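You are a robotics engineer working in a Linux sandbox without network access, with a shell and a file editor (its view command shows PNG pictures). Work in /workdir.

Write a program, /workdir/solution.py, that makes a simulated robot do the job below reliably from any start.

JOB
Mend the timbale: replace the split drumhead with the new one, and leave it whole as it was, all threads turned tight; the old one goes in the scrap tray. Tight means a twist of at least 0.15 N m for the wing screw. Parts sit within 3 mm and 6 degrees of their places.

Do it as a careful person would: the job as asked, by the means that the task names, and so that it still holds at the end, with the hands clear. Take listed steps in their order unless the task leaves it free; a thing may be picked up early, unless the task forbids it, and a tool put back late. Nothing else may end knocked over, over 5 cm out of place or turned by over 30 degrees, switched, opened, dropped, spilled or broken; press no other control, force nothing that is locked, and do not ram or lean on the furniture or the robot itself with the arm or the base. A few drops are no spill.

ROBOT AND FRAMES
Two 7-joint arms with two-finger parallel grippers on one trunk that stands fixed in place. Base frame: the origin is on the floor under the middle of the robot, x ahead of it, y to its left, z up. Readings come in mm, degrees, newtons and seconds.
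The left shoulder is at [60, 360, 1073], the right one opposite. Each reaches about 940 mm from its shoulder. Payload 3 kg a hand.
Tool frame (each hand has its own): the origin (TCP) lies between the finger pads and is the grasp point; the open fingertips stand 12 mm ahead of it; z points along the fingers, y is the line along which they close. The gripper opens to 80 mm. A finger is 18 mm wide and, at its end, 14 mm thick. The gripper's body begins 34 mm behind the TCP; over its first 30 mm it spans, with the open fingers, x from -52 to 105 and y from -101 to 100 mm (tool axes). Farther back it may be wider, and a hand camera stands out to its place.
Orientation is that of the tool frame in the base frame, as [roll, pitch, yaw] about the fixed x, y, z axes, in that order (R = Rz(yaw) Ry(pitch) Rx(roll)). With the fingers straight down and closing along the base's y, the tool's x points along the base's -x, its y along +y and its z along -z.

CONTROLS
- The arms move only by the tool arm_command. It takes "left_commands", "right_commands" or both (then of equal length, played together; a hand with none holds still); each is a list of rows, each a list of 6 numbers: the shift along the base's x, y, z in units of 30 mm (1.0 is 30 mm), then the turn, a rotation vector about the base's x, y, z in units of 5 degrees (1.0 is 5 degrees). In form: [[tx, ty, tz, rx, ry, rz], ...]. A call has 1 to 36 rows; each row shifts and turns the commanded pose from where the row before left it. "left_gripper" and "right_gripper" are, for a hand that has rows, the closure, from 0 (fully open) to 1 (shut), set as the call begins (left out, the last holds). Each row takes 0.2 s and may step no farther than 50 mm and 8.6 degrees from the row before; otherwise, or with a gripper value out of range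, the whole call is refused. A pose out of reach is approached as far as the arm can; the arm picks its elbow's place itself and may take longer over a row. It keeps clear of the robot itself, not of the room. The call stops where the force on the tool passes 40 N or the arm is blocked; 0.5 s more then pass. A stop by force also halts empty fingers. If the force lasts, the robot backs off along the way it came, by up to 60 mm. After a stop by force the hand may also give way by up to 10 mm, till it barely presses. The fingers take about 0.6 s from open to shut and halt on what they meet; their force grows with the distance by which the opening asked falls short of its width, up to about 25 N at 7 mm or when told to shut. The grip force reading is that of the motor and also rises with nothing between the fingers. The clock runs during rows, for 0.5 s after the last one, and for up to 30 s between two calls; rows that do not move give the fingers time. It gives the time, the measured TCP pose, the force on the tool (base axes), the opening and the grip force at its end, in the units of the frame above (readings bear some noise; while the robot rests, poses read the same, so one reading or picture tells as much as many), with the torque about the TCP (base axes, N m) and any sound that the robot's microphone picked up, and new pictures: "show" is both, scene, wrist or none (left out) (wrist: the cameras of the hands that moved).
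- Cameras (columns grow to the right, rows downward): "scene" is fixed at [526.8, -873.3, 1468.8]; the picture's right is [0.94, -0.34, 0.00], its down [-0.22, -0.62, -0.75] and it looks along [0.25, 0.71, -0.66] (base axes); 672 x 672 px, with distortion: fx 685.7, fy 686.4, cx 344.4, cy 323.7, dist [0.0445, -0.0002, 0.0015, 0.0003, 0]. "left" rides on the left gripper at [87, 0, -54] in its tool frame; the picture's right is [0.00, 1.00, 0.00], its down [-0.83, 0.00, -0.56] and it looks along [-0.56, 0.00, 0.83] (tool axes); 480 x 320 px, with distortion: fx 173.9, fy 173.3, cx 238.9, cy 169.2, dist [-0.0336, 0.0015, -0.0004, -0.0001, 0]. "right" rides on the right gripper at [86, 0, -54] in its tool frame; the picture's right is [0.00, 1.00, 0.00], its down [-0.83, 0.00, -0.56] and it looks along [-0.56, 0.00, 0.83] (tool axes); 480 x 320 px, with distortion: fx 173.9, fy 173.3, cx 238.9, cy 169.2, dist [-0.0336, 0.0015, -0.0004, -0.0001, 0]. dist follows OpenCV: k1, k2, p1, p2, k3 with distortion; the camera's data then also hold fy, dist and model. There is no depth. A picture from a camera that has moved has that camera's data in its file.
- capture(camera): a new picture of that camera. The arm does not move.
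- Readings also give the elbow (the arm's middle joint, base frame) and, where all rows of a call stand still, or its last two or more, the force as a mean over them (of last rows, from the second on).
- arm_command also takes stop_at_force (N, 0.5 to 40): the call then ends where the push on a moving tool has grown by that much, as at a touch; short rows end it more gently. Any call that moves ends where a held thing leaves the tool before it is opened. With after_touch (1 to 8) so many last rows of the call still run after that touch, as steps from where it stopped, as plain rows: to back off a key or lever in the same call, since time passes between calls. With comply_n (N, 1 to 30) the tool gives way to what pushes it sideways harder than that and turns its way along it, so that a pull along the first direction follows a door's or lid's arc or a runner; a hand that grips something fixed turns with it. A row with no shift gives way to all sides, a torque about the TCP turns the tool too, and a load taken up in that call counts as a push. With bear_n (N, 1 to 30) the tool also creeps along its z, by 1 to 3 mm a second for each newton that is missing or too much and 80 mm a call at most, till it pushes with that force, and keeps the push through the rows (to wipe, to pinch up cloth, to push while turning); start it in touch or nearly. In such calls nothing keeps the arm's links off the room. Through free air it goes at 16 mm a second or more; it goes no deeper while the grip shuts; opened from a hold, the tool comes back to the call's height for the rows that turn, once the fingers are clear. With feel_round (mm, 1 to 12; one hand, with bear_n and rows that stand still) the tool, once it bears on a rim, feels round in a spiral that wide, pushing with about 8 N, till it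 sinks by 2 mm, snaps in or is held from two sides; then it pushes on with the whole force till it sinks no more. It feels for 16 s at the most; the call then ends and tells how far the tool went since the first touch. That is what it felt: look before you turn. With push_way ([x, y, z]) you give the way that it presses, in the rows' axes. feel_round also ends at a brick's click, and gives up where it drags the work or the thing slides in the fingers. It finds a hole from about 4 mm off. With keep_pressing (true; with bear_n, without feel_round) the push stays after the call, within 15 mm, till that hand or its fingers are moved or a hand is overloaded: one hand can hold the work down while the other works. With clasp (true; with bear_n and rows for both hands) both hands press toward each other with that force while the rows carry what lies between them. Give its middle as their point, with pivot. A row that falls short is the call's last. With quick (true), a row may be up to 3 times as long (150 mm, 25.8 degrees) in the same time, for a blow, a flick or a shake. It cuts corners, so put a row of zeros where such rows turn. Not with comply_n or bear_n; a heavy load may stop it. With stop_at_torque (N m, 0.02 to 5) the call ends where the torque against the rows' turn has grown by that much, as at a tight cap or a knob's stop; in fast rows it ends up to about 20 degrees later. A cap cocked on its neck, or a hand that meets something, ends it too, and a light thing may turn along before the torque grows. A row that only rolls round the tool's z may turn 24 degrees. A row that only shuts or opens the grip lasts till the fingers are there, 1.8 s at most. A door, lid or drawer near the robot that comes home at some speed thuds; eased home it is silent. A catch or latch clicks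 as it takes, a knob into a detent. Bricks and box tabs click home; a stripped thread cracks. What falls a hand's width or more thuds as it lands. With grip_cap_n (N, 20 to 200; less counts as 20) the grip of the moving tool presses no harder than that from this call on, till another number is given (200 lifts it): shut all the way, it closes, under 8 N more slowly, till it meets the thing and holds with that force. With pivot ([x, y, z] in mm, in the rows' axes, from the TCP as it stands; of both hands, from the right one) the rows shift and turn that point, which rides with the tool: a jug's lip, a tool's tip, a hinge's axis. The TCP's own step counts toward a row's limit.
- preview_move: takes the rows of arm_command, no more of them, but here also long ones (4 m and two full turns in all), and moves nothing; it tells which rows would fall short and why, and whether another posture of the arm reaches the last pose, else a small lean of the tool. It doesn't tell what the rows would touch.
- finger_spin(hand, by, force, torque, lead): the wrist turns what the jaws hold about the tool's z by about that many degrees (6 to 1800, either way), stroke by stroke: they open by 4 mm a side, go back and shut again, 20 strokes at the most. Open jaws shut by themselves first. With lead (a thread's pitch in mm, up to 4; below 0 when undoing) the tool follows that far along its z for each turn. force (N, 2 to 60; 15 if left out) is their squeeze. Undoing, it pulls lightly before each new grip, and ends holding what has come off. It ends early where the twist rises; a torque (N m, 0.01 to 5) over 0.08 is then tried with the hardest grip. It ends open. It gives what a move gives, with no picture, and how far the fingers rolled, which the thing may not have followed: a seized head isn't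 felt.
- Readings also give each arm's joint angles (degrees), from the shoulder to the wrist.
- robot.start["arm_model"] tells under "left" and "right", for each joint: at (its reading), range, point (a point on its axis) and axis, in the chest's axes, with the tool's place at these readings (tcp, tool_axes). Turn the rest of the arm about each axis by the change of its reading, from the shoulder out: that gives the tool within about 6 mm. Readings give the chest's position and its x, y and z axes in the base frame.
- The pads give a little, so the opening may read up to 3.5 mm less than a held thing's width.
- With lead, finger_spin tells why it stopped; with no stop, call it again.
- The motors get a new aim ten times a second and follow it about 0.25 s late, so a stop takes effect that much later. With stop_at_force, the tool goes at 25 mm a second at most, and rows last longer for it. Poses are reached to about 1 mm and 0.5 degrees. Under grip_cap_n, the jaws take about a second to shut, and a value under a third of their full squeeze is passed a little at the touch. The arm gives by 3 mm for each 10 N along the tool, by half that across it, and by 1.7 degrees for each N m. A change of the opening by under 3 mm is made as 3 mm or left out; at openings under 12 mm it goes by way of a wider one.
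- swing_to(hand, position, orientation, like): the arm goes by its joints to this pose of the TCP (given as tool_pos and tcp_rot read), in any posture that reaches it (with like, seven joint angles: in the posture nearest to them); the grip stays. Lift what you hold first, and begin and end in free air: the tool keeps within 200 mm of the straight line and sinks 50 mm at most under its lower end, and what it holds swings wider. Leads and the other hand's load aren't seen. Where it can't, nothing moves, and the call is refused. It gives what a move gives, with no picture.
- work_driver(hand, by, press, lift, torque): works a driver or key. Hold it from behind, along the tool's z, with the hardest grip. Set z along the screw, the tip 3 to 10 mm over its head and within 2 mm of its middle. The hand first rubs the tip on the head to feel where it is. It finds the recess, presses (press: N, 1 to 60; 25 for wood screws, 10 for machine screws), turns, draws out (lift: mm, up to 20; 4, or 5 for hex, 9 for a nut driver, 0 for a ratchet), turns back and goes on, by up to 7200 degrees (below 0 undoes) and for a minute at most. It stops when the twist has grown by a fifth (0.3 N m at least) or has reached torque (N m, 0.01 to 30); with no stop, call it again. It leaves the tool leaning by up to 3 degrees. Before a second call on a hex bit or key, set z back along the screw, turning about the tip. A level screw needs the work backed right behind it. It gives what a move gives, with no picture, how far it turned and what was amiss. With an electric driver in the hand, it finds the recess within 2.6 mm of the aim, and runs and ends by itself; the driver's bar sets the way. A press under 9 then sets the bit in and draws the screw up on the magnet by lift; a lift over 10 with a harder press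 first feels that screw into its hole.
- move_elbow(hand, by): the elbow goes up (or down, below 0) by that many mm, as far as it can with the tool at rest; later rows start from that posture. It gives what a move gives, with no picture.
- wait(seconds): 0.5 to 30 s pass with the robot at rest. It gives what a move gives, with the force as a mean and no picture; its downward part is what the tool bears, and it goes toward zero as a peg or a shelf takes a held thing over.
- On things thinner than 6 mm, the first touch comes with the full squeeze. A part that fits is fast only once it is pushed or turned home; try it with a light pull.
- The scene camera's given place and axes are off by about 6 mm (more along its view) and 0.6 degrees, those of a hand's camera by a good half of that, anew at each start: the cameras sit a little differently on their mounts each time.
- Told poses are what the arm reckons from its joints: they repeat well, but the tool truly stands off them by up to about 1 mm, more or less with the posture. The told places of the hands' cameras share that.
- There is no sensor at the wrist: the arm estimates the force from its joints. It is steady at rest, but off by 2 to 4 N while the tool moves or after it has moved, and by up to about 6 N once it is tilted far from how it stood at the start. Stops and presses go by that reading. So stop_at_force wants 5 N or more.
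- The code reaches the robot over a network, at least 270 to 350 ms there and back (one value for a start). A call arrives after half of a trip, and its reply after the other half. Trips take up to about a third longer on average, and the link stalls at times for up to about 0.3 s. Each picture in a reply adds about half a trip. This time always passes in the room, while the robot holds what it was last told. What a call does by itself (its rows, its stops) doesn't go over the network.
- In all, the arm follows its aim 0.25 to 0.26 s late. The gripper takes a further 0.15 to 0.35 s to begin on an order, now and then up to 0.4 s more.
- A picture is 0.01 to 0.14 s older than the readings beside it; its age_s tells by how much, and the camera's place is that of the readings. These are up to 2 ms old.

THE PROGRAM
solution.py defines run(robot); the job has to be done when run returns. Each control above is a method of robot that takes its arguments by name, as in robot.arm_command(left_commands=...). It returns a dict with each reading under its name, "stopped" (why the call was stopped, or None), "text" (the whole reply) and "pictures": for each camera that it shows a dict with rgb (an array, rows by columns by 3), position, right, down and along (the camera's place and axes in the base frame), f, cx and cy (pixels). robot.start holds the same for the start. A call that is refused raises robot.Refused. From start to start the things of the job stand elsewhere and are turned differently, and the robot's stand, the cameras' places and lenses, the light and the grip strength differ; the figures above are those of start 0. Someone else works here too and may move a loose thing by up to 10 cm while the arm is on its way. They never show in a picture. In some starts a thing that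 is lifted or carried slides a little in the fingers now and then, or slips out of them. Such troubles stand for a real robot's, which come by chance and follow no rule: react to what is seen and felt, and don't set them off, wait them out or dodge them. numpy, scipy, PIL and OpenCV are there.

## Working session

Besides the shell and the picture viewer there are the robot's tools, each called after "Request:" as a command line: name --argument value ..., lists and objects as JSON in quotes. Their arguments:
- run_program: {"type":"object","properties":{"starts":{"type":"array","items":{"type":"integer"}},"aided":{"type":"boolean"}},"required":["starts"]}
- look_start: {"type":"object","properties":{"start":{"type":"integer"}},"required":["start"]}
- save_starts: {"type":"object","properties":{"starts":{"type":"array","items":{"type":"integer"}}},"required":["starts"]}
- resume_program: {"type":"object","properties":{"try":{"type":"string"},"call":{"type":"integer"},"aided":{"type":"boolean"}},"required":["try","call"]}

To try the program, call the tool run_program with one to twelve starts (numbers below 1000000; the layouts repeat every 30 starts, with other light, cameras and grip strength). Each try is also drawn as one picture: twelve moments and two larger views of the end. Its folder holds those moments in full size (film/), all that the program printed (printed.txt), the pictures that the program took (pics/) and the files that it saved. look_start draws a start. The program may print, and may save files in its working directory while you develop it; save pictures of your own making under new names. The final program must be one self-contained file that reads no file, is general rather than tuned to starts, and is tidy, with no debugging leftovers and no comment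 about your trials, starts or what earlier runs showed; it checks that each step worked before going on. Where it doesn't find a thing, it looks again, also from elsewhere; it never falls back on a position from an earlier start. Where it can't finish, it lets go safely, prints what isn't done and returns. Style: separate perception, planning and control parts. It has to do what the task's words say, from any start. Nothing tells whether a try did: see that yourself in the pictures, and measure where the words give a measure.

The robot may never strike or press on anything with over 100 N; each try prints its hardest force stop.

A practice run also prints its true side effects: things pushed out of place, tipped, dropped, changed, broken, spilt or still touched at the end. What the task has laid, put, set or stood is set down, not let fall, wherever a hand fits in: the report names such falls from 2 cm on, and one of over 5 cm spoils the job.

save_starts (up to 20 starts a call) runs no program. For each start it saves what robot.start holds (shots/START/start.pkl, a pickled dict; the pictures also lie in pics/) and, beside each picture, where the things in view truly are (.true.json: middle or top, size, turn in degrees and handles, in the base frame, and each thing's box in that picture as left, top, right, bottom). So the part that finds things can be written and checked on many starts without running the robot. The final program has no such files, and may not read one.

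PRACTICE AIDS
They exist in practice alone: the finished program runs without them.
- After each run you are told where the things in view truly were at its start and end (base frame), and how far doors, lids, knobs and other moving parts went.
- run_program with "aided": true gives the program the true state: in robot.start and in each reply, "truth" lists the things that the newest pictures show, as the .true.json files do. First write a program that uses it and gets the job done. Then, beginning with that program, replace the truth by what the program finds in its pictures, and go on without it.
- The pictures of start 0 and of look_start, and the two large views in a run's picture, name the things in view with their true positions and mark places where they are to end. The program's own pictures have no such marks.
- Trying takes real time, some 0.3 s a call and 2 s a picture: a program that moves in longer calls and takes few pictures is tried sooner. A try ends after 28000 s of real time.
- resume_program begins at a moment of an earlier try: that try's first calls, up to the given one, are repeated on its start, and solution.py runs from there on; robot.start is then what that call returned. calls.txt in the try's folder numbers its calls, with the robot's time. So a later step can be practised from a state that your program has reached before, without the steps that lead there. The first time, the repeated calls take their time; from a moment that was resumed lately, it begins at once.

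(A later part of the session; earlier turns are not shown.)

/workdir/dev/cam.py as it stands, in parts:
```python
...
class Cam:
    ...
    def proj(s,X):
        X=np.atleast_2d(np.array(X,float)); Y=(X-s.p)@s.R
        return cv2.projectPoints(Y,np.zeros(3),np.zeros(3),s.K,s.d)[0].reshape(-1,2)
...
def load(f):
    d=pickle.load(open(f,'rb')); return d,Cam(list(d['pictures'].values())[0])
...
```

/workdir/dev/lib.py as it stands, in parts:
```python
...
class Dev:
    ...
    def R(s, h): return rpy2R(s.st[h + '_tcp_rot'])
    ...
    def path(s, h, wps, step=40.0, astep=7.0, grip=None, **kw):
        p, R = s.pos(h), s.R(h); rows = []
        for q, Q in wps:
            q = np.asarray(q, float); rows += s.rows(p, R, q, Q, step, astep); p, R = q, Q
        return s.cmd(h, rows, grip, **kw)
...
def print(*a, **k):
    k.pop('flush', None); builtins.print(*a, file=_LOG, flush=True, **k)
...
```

```bash
cd /workdir; for r in $(ls -d runs/*|tail -2); do echo == $r; grep '^<' $r/log.txt | sed -e 's/\.0\([], ]\)/\1/g' -e 's/ *\[\]$//' | cut -c1-150; done; tail -1 $r/log.txt
```

```text
== runs/016_start0
<first> t=12 yaw=90 Fz=0.9 Tz=-0.23 o=6.4 | [640, -200] 872 y-90
<loosened> t=16 yaw=155 Fz=1.2 Tz=-0.17 o=6.4 | [640, -200] 872 y-28
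<u0> t=24 yaw=156 Fz=1 Tz=-0.16 o=6.8 | [640, -200] 873 y153
<u2> t=40 yaw=156 Fz=-0.2 Tz=-0.08 o=7.6 | [639, -200] 874 y151
<u5> t=63 yaw=156 Fz=1.4 Tz=-0.21 o=8.8 | [639, -200] 875 y-34
<u8> t=86 yaw=156 Fz=0.3 Tz=-0.06 o=8.4 | [640, -200] 876 y147
<u11> t=109 yaw=156 Fz=1.1 Tz=-0.21 o=9.6 | [640, -200] 877 y-27
<u14> t=132 yaw=156 Fz=-0.2 Tz=-0.14 o=8.8 | [640, -200] 877 y150
<gr> t=134 yaw=155 Fz=0 Tz=-0.06 o=6.4 | [640, -201] 877 y153
<pull> t=136 yaw=155 Fz=-1 Tz=-0.18 o=6.4 | [640, -201] 881 y153
<d0> t=145 yaw=-25 Fz=1.1 Tz=-0.18 o=7.2 | [640, -200] 877 y-21
<d1> t=153 yaw=-26 Fz=1.1 Tz=0.07 o=9.2 | [640, -200] 876 y164
<d4> t=177 yaw=-25 Fz=0.3 Tz=-0.22 o=9.6 | [640, -201] 875 y-23
<d7> t=200 yaw=-25 Fz=1.6 Tz=-0.11 o=9.2 | [640, -201] 874 y165
<d10> t=222 yaw=-26 Fz=0.6 Tz=-0.08 o=8.8 | [640, -201] 873 y-17
<gr> t=224 yaw=-25 Fz=0.7 Tz=-0.08 o=6.4 | [640, -201] 873 y-22
<pull> t=226 yaw=-25 Fz=-7.7 Tz=-0.09 o=6.4 | [641, -201] 874 y-23
<g0> t=234 yaw=155 Fz=0.5 Tz=-0.16 o=6.4 | [640, -201] 873 y-22
<t0.0> t=243 yaw=-25 Fz=0.8 Tz=-0.15 o=6.4 | [640, -201] 872 y157
<g1> t=249 yaw=155 Fz=1 Tz=-0.03 o=6.4 | [640, -200] 872 y156
<t1.0> t=254 yaw=86 Fz=0.5 Tz=0.24 o=7.6 | [639, -200] 872 y93 nd): the torque grew by
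<wait> t=256 yaw=86 Fz=0.6 Tz=0.23 o=7.6 | [639, -200] 872 y93
<open> t=258 yaw=86 Fz=0.7 Tz=-0.04 o=36.4 | [639, -200] 872 y93
<wait> t=261 yaw=86 Fz=0.7 Tz=-0.05 o=36.4 | [639, -200] 872 y93
<again> t=261 yaw=86 Fz=0.7 Tz=-0.05 o=36.4 | [639, -200] 872 y93
<hard> t=265 yaw=93 Fz=-0.5 Tz=-0.22 o=6.4 | [640, -200] 872 y93
<h0> t=266 yaw=86 Fz=0.6 Tz=0.27 o=7.6 | [640, -200] 872 y93
<h1> t=268 yaw=78 Fz=0.6 Tz=0.44 o=10 | [640, -200] 872 y93
<h2> t=270 yaw=70 Fz=1 Tz=0.71 o=12.8 | [639, -200] 872 y93
<h3> t=272 yaw=63 Fz=0.9 Tz=0.43 o=16 | [639, -199] 872 y92
<open> t=274 yaw=61 Fz=1.5 Tz=-0.08 o=36 | [639, -199] 872 y92
== runs/016_start3
<first> t=11 yaw=90 Fz=0.5 Tz=-0.11 o=6.1 | [640, -100] 872 y-90
<loosened> t=15 yaw=155 Fz=-0.3 Tz=-0.11 o=6.1 | [640, -100] 872 y-27
<u0> t=22 yaw=156 Fz=-0.8 Tz=-0.05 o=8.7 | [640, -100] 873 y148
<u2> t=38 yaw=156 Fz=-0.9 Tz=-0.16 o=8.4 | [640, -100] 874 y149
<u5> t=60 yaw=156 Fz=-0.7 Tz=-0.22 o=8.7 | [640, -100] 875 y-33
<u8> t=83 yaw=156 Fz=0.1 Tz=-0.27 o=9.1 | [639, -100] 876 y152
<u11> t=106 yaw=155 Fz=0.3 Tz=-0.14 o=7.2 | [640, -100] 877 y-29
<u14> t=128 yaw=156 Fz=0.1 Tz=-0.05 o=9.5 | [639, -100] 877 y150
<gr> t=130 yaw=155 Fz=-0.8 Tz=-0.07 o=6.5 | [639, -100] 877 y153
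<pull> t=132 yaw=155 Fz=0.1 Tz=-0.1 o=6.5 | [639, -100] 881 y154
<d0> t=140 yaw=-26 Fz=0.2 Tz=0 o=8.7 | [639, -100] 877 y-18
<d1> t=147 yaw=-26 Fz=-1.8 Tz=-0.02 o=7.2 | [639, -100] 877 y158
<d4> t=170 yaw=-26 Fz=-1.9 Tz=-0.12 o=8.7 | [640, -100] 875 y-17
<d7> t=192 yaw=-25 Fz=-0.7 Tz=0 o=8.4 | [639, -100] 874 y158
<d10> t=214 yaw=-27 Fz=-0.6 Tz=-0.1 o=9.1 | [639, -100] 873 y-17
<gr> t=216 yaw=-26 Fz=-1.6 Tz=-0.1 o=6.5 | [639, -100] 873 y-24
<pull> t=218 yaw=-26 Fz=-7.9 Tz=-0.13 o=6.5 | [639, -99] 874 y-24
<g0> t=226 yaw=155 Fz=-0.1 Tz=-0.12 o=6.5 | [639, -100] 873 y-24
<t0.0> t=236 yaw=-25 Fz=0.9 Tz=-0.12 o=6.5 | [639, -100] 872 y156
<g1> t=243 yaw=155 Fz=0.9 Tz=0.01 o=6.5 | [639, -100] 872 y156
<t1.0> t=247 yaw=89 Fz=0.5 Tz=0.13 o=6.8 | [639, -99] 872 y93 nd): the torque grew by
<t1.1> t=249 yaw=87 Fz=-0.1 Tz=0.22 o=7.2 | [639, -99] 872 y93 d): the torque grew by
<t1.2> t=251 yaw=79 Fz=0.4 Tz=0.37 o=9.9 | [639, -99] 872 y93 d): the torque grew by
<wait> t=253 yaw=79 Fz=0.1 Tz=0.34 o=9.9 | [639, -99] 872 y93
<open> t=255 yaw=79 Fz=0.1 Tz=-0.1 o=35.7 | [639, -99] 872 y93
<wait> t=257 yaw=79 Fz=0.1 Tz=-0.1 o=35.7 | [639, -99] 872 y93
<again> t=257 yaw=79 Fz=0.1 Tz=-0.1 o=35.7 | [639, -99] 872 y93
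<hard> t=261 yaw=93 Fz=1 Tz=-0.1 o=6.1 | [639, -99] 872 y93
<h0> t=263 yaw=86 Fz=0.3 Tz=0.53 o=7.2 | [639, -99] 872 y93
<h1> t=265 yaw=78 Fz=0.4 Tz=0.64 o=9.1 | [637, -98] 872 y91
<h2> t=266 yaw=71 Fz=0.6 Tz=0.78 o=11 | [637, -96] 872 y90
<h3> t=268 yaw=62 Fz=-0.9 Tz=0.51 o=11.8 | [638, -94] 872 y82
<open> t=270 yaw=62 Fz=0.2 Tz=-0.27 o=36.1 | [638, -94] 872 y82
['stopped', 'text', 'time', 'left_tool_pos', 'left_tcp_rot', 'left_wrist_force', 'left_torque', 'left_opening', 'left_gripper_force', 'left_joint angles', 'left_elbow', 'right_tool_pos', 'right_tcp_rot', 'right_wrist_force', 'right_torque', 'right_opening', 'right_gripper_force', 'right_joint angles', 'right_elbow', 'chest position', 'chest axes', 'truth', 'pictures', 'arm_model', "left joints allow a turn about the tool's z of", "right joints allow a turn about the tool's z of", 'left_mean force', 'right_mean force', 'taken', 'stopped in row 12 (right hand)', 'stopped in row 2 (right hand)', 'stopped in row 3 (right hand)']
```

```bash
cd /workdir; cat > dev/p1.py <<'E'
import sys; sys.path.insert(0,'dev')
from cam import *
from scipy.spatial.transform import Rotation as Rot
from PIL import Image
tiles=[]
for f,h in (('runs/009_start1/look_left.pkl','left'),('runs/009_start5/drum_right0.pkl','right'),('runs/009_start8/look_right.pkl','right')):
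    d,c=load(f); p=np.array(d[h+'_tool_pos']); R=Rot.from_euler('xyz',d[h+'_tcp_rot'],degrees=True).as_matrix()
    print(((c.p-p)@R).round(2), (R.T@c.R).round(3).tolist(), c.K.round(1).tolist(), d[h+'_opening'])
    for s,(x0,y0) in ((-1,(120,205)),(1,(295,205))):
        k=8; im=cv2.resize(c.rgb[y0:y0+66,x0:x0+66],None,fx=k,fy=k,interpolation=cv2.INTER_CUBIC)
        B=np.array([[x,s*y,z] for x in (-9,9) for y in (40,50) for z in (-6,12)])
        uv=(c.proj(p+B@R.T)-[x0,y0]+.5)*k
        for i in range(8):
            for j in range(i):
                if bin(i^j).count('1')==1: cv2.line(im,tuple(uv[i].astype(int)),tuple(uv[j].astype(int)),(0,255,0),1)
        tiles.append(im)
Image.fromarray(np.vstack([np.hstack(tiles[0::2]),np.hstack(tiles[1::2])])).save('/tmp/a.png')
E
python3 dev/p1.py
```

```text
[ 86.1   -0.65 -54.25] [[-0.002, -0.828, -0.561], [1.0, -0.001, -0.001], [0.0, -0.561, 0.828]] [[173.9, 0.0, 238.9], [0.0, 173.3, 169.2], [0.0, 0.0, 1.0]] 80.0
[ 87.29   0.61 -52.25] [[-0.0, -0.825, -0.565], [1.0, -0.002, 0.003], [-0.004, -0.565, 0.825]] [[173.9, 0.0, 238.9], [0.0, 173.3, 169.2], [0.0, 0.0, 1.0]] 80.1
[ 86.9   -0.41 -53.5 ] [[0.001, -0.826, -0.564], [1.0, 0.001, 0.0], [0.0, -0.564, 0.826]] [[173.9, 0.0, 238.9], [0.0, 173.3, 169.2], [0.0, 0.0, 1.0]] 80.1
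```

View /tmp/a.png

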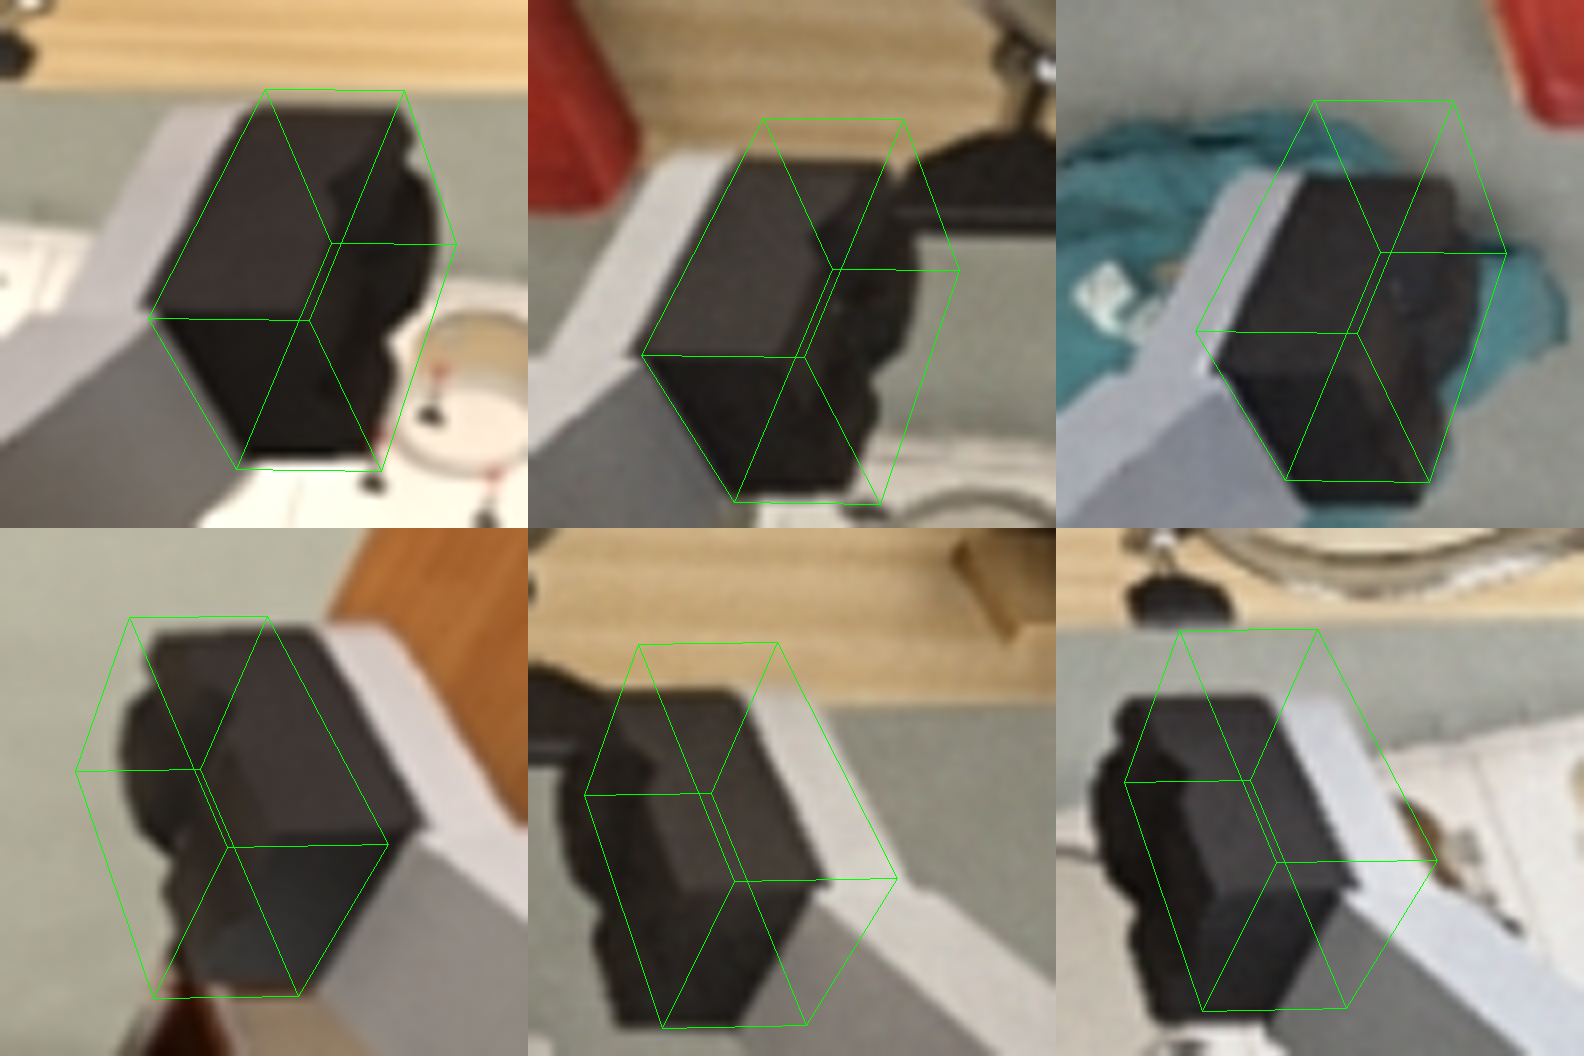

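```bash
cd /workdir; ls; ls dev runs; cat dev/lib.py | cut -c1-220
```

```text
dev
pics
runs
shots
solution.py
start0
dev:
cam.py
e1.py
e10.py
e11.py
e12.py
e13.py
e2.py
e3.py
e4.py
e5.py
e6.py
e7.py
e8.py
e9.py
k2.py
k3.py
kin.py
lib.py
mk.sh
p1.py
pr.sh
tt.py
view.py

runs:
003_start0
004_start0
005_start0
006_start0
006_start3
006_start9
007_start0
007_start3
007_start9
008_start0
008_start3
009_start1
009_start10
009_start11
009_start12
009_start13
009_start2
009_start4
009_start5
009_start6
009_start7
009_start8
009_start9
010_start1
010_start13
010_start14
010_start15
010_start16
010_start17
010_start18
010_start2
010_start5
010_start6
010_start8
010_start9
011_start0
012_start0
013_start0
014_start0
015_start0
016_start0
016_start3
import numpy as np, pickle, math, time
from scipy.spatial.transform import Rotation as Rot

def rpy2R(rpy): return Rot.from_euler('xyz', rpy, degrees=True).as_matrix()
def R2rpy(R): return Rot.from_matrix(R).as_euler('xyz', degrees=True)
def Rz(a): return Rot.from_euler('z', a, degrees=True).as_matrix()
def Ry(a): return Rot.from_euler('y', a, degrees=True).as_matrix()
def Rx(a): return Rot.from_euler('x', a, degrees=True).as_matrix()
DOWN = np.diag([-1.0, 1.0, -1.0])
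def down(yaw=0): return Rz(yaw) @ DOWN

class Dev:
    def __init__(s, robot):
        s.r = robot; s.st = dict(robot.start); s.n = 0; s.log = []; s.txt = ''
    def upd(s, rep):
        if 'pictures' not in rep or not rep['pictures']: s.txt = rep.get('text', '')
        for k, v in rep.items():
            if k != 'pictures': s.st[k] = v
        return rep
    def pos(s, h): return np.array(s.st[h + '_tool_pos'], float)
    def R(s, h): return rpy2R(s.st[h + '_tcp_rot'])
    def brief(s, h, tag=''):
        st = s.st
        print(f"[{tag}] t={st['time']} {h} p={st[h+'_tool_pos']} rot={st[h+'_tcp_rot']} F={st[h+'_wrist_force']} T={st[h+'_torque']} open={st[h+'_opening']} g={st[h+'_gripper_force']} q={st[h+'_joint angles']} stop={st.g
    def rows(s, p0, R0, p1, R1, step=40.0, astep=7.0):
        dp = np.asarray(p1, float) - p0
        rv = np.degrees(Rot.from_matrix(R1 @ R0.T).as_rotvec())
        n = max(1, int(math.ceil(max(np.linalg.norm(dp) / step, np.linalg.norm(rv) / astep))))
        return [list(map(float, np.r_[dp / n / 30, rv / n / 5]))] * n
    def cmd(s, h, rows, grip=None, **kw):
        rep = None
        for i in range(0, len(rows), 36):
            a = {h + '_commands': rows[i:i + 36]}
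            if grip is not None: a[h + '_gripper'] = float(grip)
            rep = s.upd(s.r.arm_command(**a, **kw))
            if rep['stopped']: break
        return rep
    def move(s, h, p=None, R=None, step=40.0, astep=7.0, grip=None, **kw):
        p = s.pos(h) if p is None else p
        R = s.R(h) if R is None else R
        return s.cmd(h, s.rows(s.pos(h), s.R(h), p, R, step, astep), grip, **kw)
    def path(s, h, wps, step=40.0, astep=7.0, grip=None, **kw):
        p, R = s.pos(h), s.R(h); rows = []
        for q, Q in wps:
            q = np.asarray(q, float); rows += s.rows(p, R, q, Q, step, astep); p, R = q, Q
        return s.cmd(h, rows, grip, **kw)
    def grip(s, h, opening, **kw):
        return s.cmd(h, [[0.0] * 6], 1 - opening / 80.0, **kw)
    def snap(s, cam, name):
        keep = s.st.get('stopped'); rep = s.upd(s.r.capture(camera=cam)); s.st['stopped'] = keep
        d = {k: v for k, v in s.st.items() if k not in ('arm_model',)}
        d['pictures'] = rep['pictures']
        pickle.dump(d, open(f'{name}.pkl', 'wb'))
        return rep
    def thing(s, name):
        return [t for t in s.st['truth'] if t['name'] == name] if isinstance(s.st['truth'], list) else [t for t in s.st['truth']['things'] if t['name'] == name]

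def side(head, tilt, cam=1):
    h, t = np.radians(head), np.radians(tilt)
    z = np.array([np.cos(h) * np.cos(t), np.sin(h) * np.cos(t), -np.sin(t)]); x = cam * np.array([-np.sin(h), np.cos(h), 0])
    return np.c_[x, np.cross(z, x), z]

def rimpose(A, head, tilt, a, g, m, cam):
    """TCP pose with edge A a mm behind the tips and m mm above the lower pad; opening g"""
    R = side(head, tilt, cam); z = R[:, 2]; up = R[:, 1] * np.sign(R[2, 1])
    return np.asarray(A, float) + (a - 12) * z + (g / 2 - m) * up, R

def tr(d, *names):
    for n in names:
        for t in d.thing(n): print('   ', n, t.get('centre'), 'yaw', t.get('yaw'), 'tilt', t.get('tilt'), t.get('foot_top_z'))

HOME = {'left': [450, 420, 1050], 'right': [450, -420, 1050]}
SH = {'left': np.array([60, 360.]), 'right': np.array([60, -360.])}
SG = {'left': 1, 'right': -1}
Z6 = [0.0] * 6
def q7(d, h): return d.st[h + '_joint angles'][6]
def yaw_of(d, h):
    x = d.R(h)[:, 0]; y = math.degrees(math.atan2(-x[1], -x[0])); guess = SG[h] * (q7(d, h) - 20)
    return y + 360 * round((guess - y) / 360)
def roll_rows(a, dz=0.0, step=23.0):
    n = max(1, int(math.ceil(abs(a) / step)))
    return [[0, 0, dz / n / 30, 0, 0, a / n / 5]] * n
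def goyaw(d, h, pts, yaw, step=40, **kw):
    y0 = yaw_of(d, h); n = max(1, int(abs(yaw - y0) // 80) + 1); p0 = d.pos(h); p = np.array(pts[0], float)
    wps = [(p0 + (p - p0) * (i + 1) / n, down(y0 + (yaw - y0) * (i + 1) / n)) for i in range(n)] + [(q, down(yaw)) for q in pts[1:]]
    return d.path(h, wps, step=step, **kw)
def short(d, h, tag):
    s = d.st
    print(f"[{tag}] t={s['time']} p={s[h+'_tool_pos']} r={s[h+'_tcp_rot']} F={s[h+'_wrist_force']} Tz={s[h+'_torque'][2]} o={s[h+'_opening']} q7={q7(d,h)} q3={s[h+'_joint angles'][2]} {str(s.get('stopped'))[:60] if s.get
def rot(ax, a):
    x,y,z=ax; c,s=np.cos(a),np.sin(a); K=np.array([[0,-z,y],[z,0,-x],[-y,x,0]])
    return np.eye(3)+s*K+(1-c)*K@K
class Arm:
    def __init__(s, st, h):
        m=st['arm_model'][h]; ch=np.array(st['chest position'])
        s.at=np.array(m['at']); s.rng=np.array(m['range']); s.pt=np.array(m['point'])+ch
        s.ax=np.array(m['axis']); s.ax/=np.linalg.norm(s.ax,axis=1)[:,None]
        s.tcp=np.array(m['tcp'])+ch; u,_,v=np.linalg.svd(np.array(m['tool_axes']).T); s.R0=u@v
    def fk(s,q):
        R=np.eye(3); t=np.zeros(3); P=[];A=[]
        for i in range(7):
            P.append(R@s.pt[i]+t); A.append(R@s.ax[i])
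            Q=rot(s.ax[i],np.radians(q[i]-s.at[i])); t=R@(s.pt[i]-Q@s.pt[i])+t; R=R@Q
        return R@s.tcp+t,R@s.R0,np.array(P),np.array(A)
    def ik(s,p,R,q0,it=150,center=0.0):
        q=np.array(q0,float); mid=s.rng.mean(1); half=(s.rng[:,1]-s.rng[:,0])/2
        for k in range(it):
            x,X,P,A=s.fk(q)
            e=np.r_[(p-x)/300,Rot.from_matrix(R@X.T).as_rotvec()]
            J=np.vstack([np.cross(A,x-P).T/300,A.T])
            Ji=J.T@np.linalg.inv(J@J.T+1e-3*np.eye(6))
            dq=Ji@e
            if center and k<it-20: dq+=(np.eye(7)-np.linalg.pinv(J)@J)@(-center*((q-mid)/half)**3)
            elif np.linalg.norm(e)<1e-4: break
            dq*=min(1,0.3/max(1e-9,np.abs(dq).max()))
            q=np.clip(q+np.degrees(dq),s.rng[:,0]+3,s.rng[:,1]-3)
        x,X,P,A=s.fk(q)
        return q,np.linalg.norm(p-x),np.degrees(Rot.from_matrix(R@X.T).magnitude()),P

def natural(d, h, p, yaw):
    az = math.degrees(math.atan2(p[1] - SH[h][1], p[0] - SH[h][0]))
    return [-SG[h] * az, 25, 0, 105, 0, 50, SG[h] * (yaw - az)]
def swing(d, h, p, R, seed):
    if not hasattr(d, 'arm'): d.arm = {k: Arm(d.r.start if 'arm_model' in d.r.start else AM, k) for k in ('left', 'right')}
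    q, e, a, P = d.arm[h].ik(np.array(p, float), R, seed)
    try:
        d.upd(d.r.swing_to(hand=h, position=[float(v) for v in p], orientation=[float(v) for v in R2rpy(R)], like=[float(v) for v in q]))
    except d.r.Refused as ex:
        print('swing refused', ex, q, e); return False
    print('swing', h, np.round(q), round(e, 1), d.st[h + '_joint angles'], d.st['time'])
    return True
def swing_down(d, h, p, yaw=0): return swing(d, h, p, down(yaw), natural(d, h, p, yaw))

import builtins
_LOG = open("log.txt", "w") if __name__ != "lib" else __import__("sys").stdout
def print(*a, **k):
    k.pop('flush', None); builtins.print(*a, file=_LOG, flush=True, **k)
def U(hd): return np.array([math.cos(math.radians(hd)), math.sin(math.radians(hd)), 0])
def held(d, h, name, tag):
    d.snap(h, tag); T = d.thing(name)
    if not T: print(tag, 'not seen', d.st[h + '_opening']); return
    c = (np.array(T[0]['centre']) - d.pos(h)) @ d.R(h)
    print(f"<{tag}> t={d.st['time']} o={d.st[h+'_opening']} g={d.st[h+'_gripper_force']} intool={c.round()} tilt={T[0]['tilt']} yaw={T[0]['yaw']} c={T[0]['centre']}", d.st.get('stopped') or '')

AM = {'arm_model': {'left': {'at': [17.35, -5.94, 4.88, 118.26, 0.55, 67.65, 21.91], 'range': [[-164.0, 164.0], [-99.0, 99.0], [-164.0, 164.0], [6.0, 174.0], [-164.0, 164.0], [-33.0, 179.0], [-209.0, 119.0]], 'point': [[

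def arc(A0, u, ang, L=160):
    return A0 + [0, 0, L*math.sin(math.radians(ang))] + u*L*(1-math.cos(math.radians(ang)))
SIDE_SEED = [-13, 58, 20, 85, 68, 60, -40]
```

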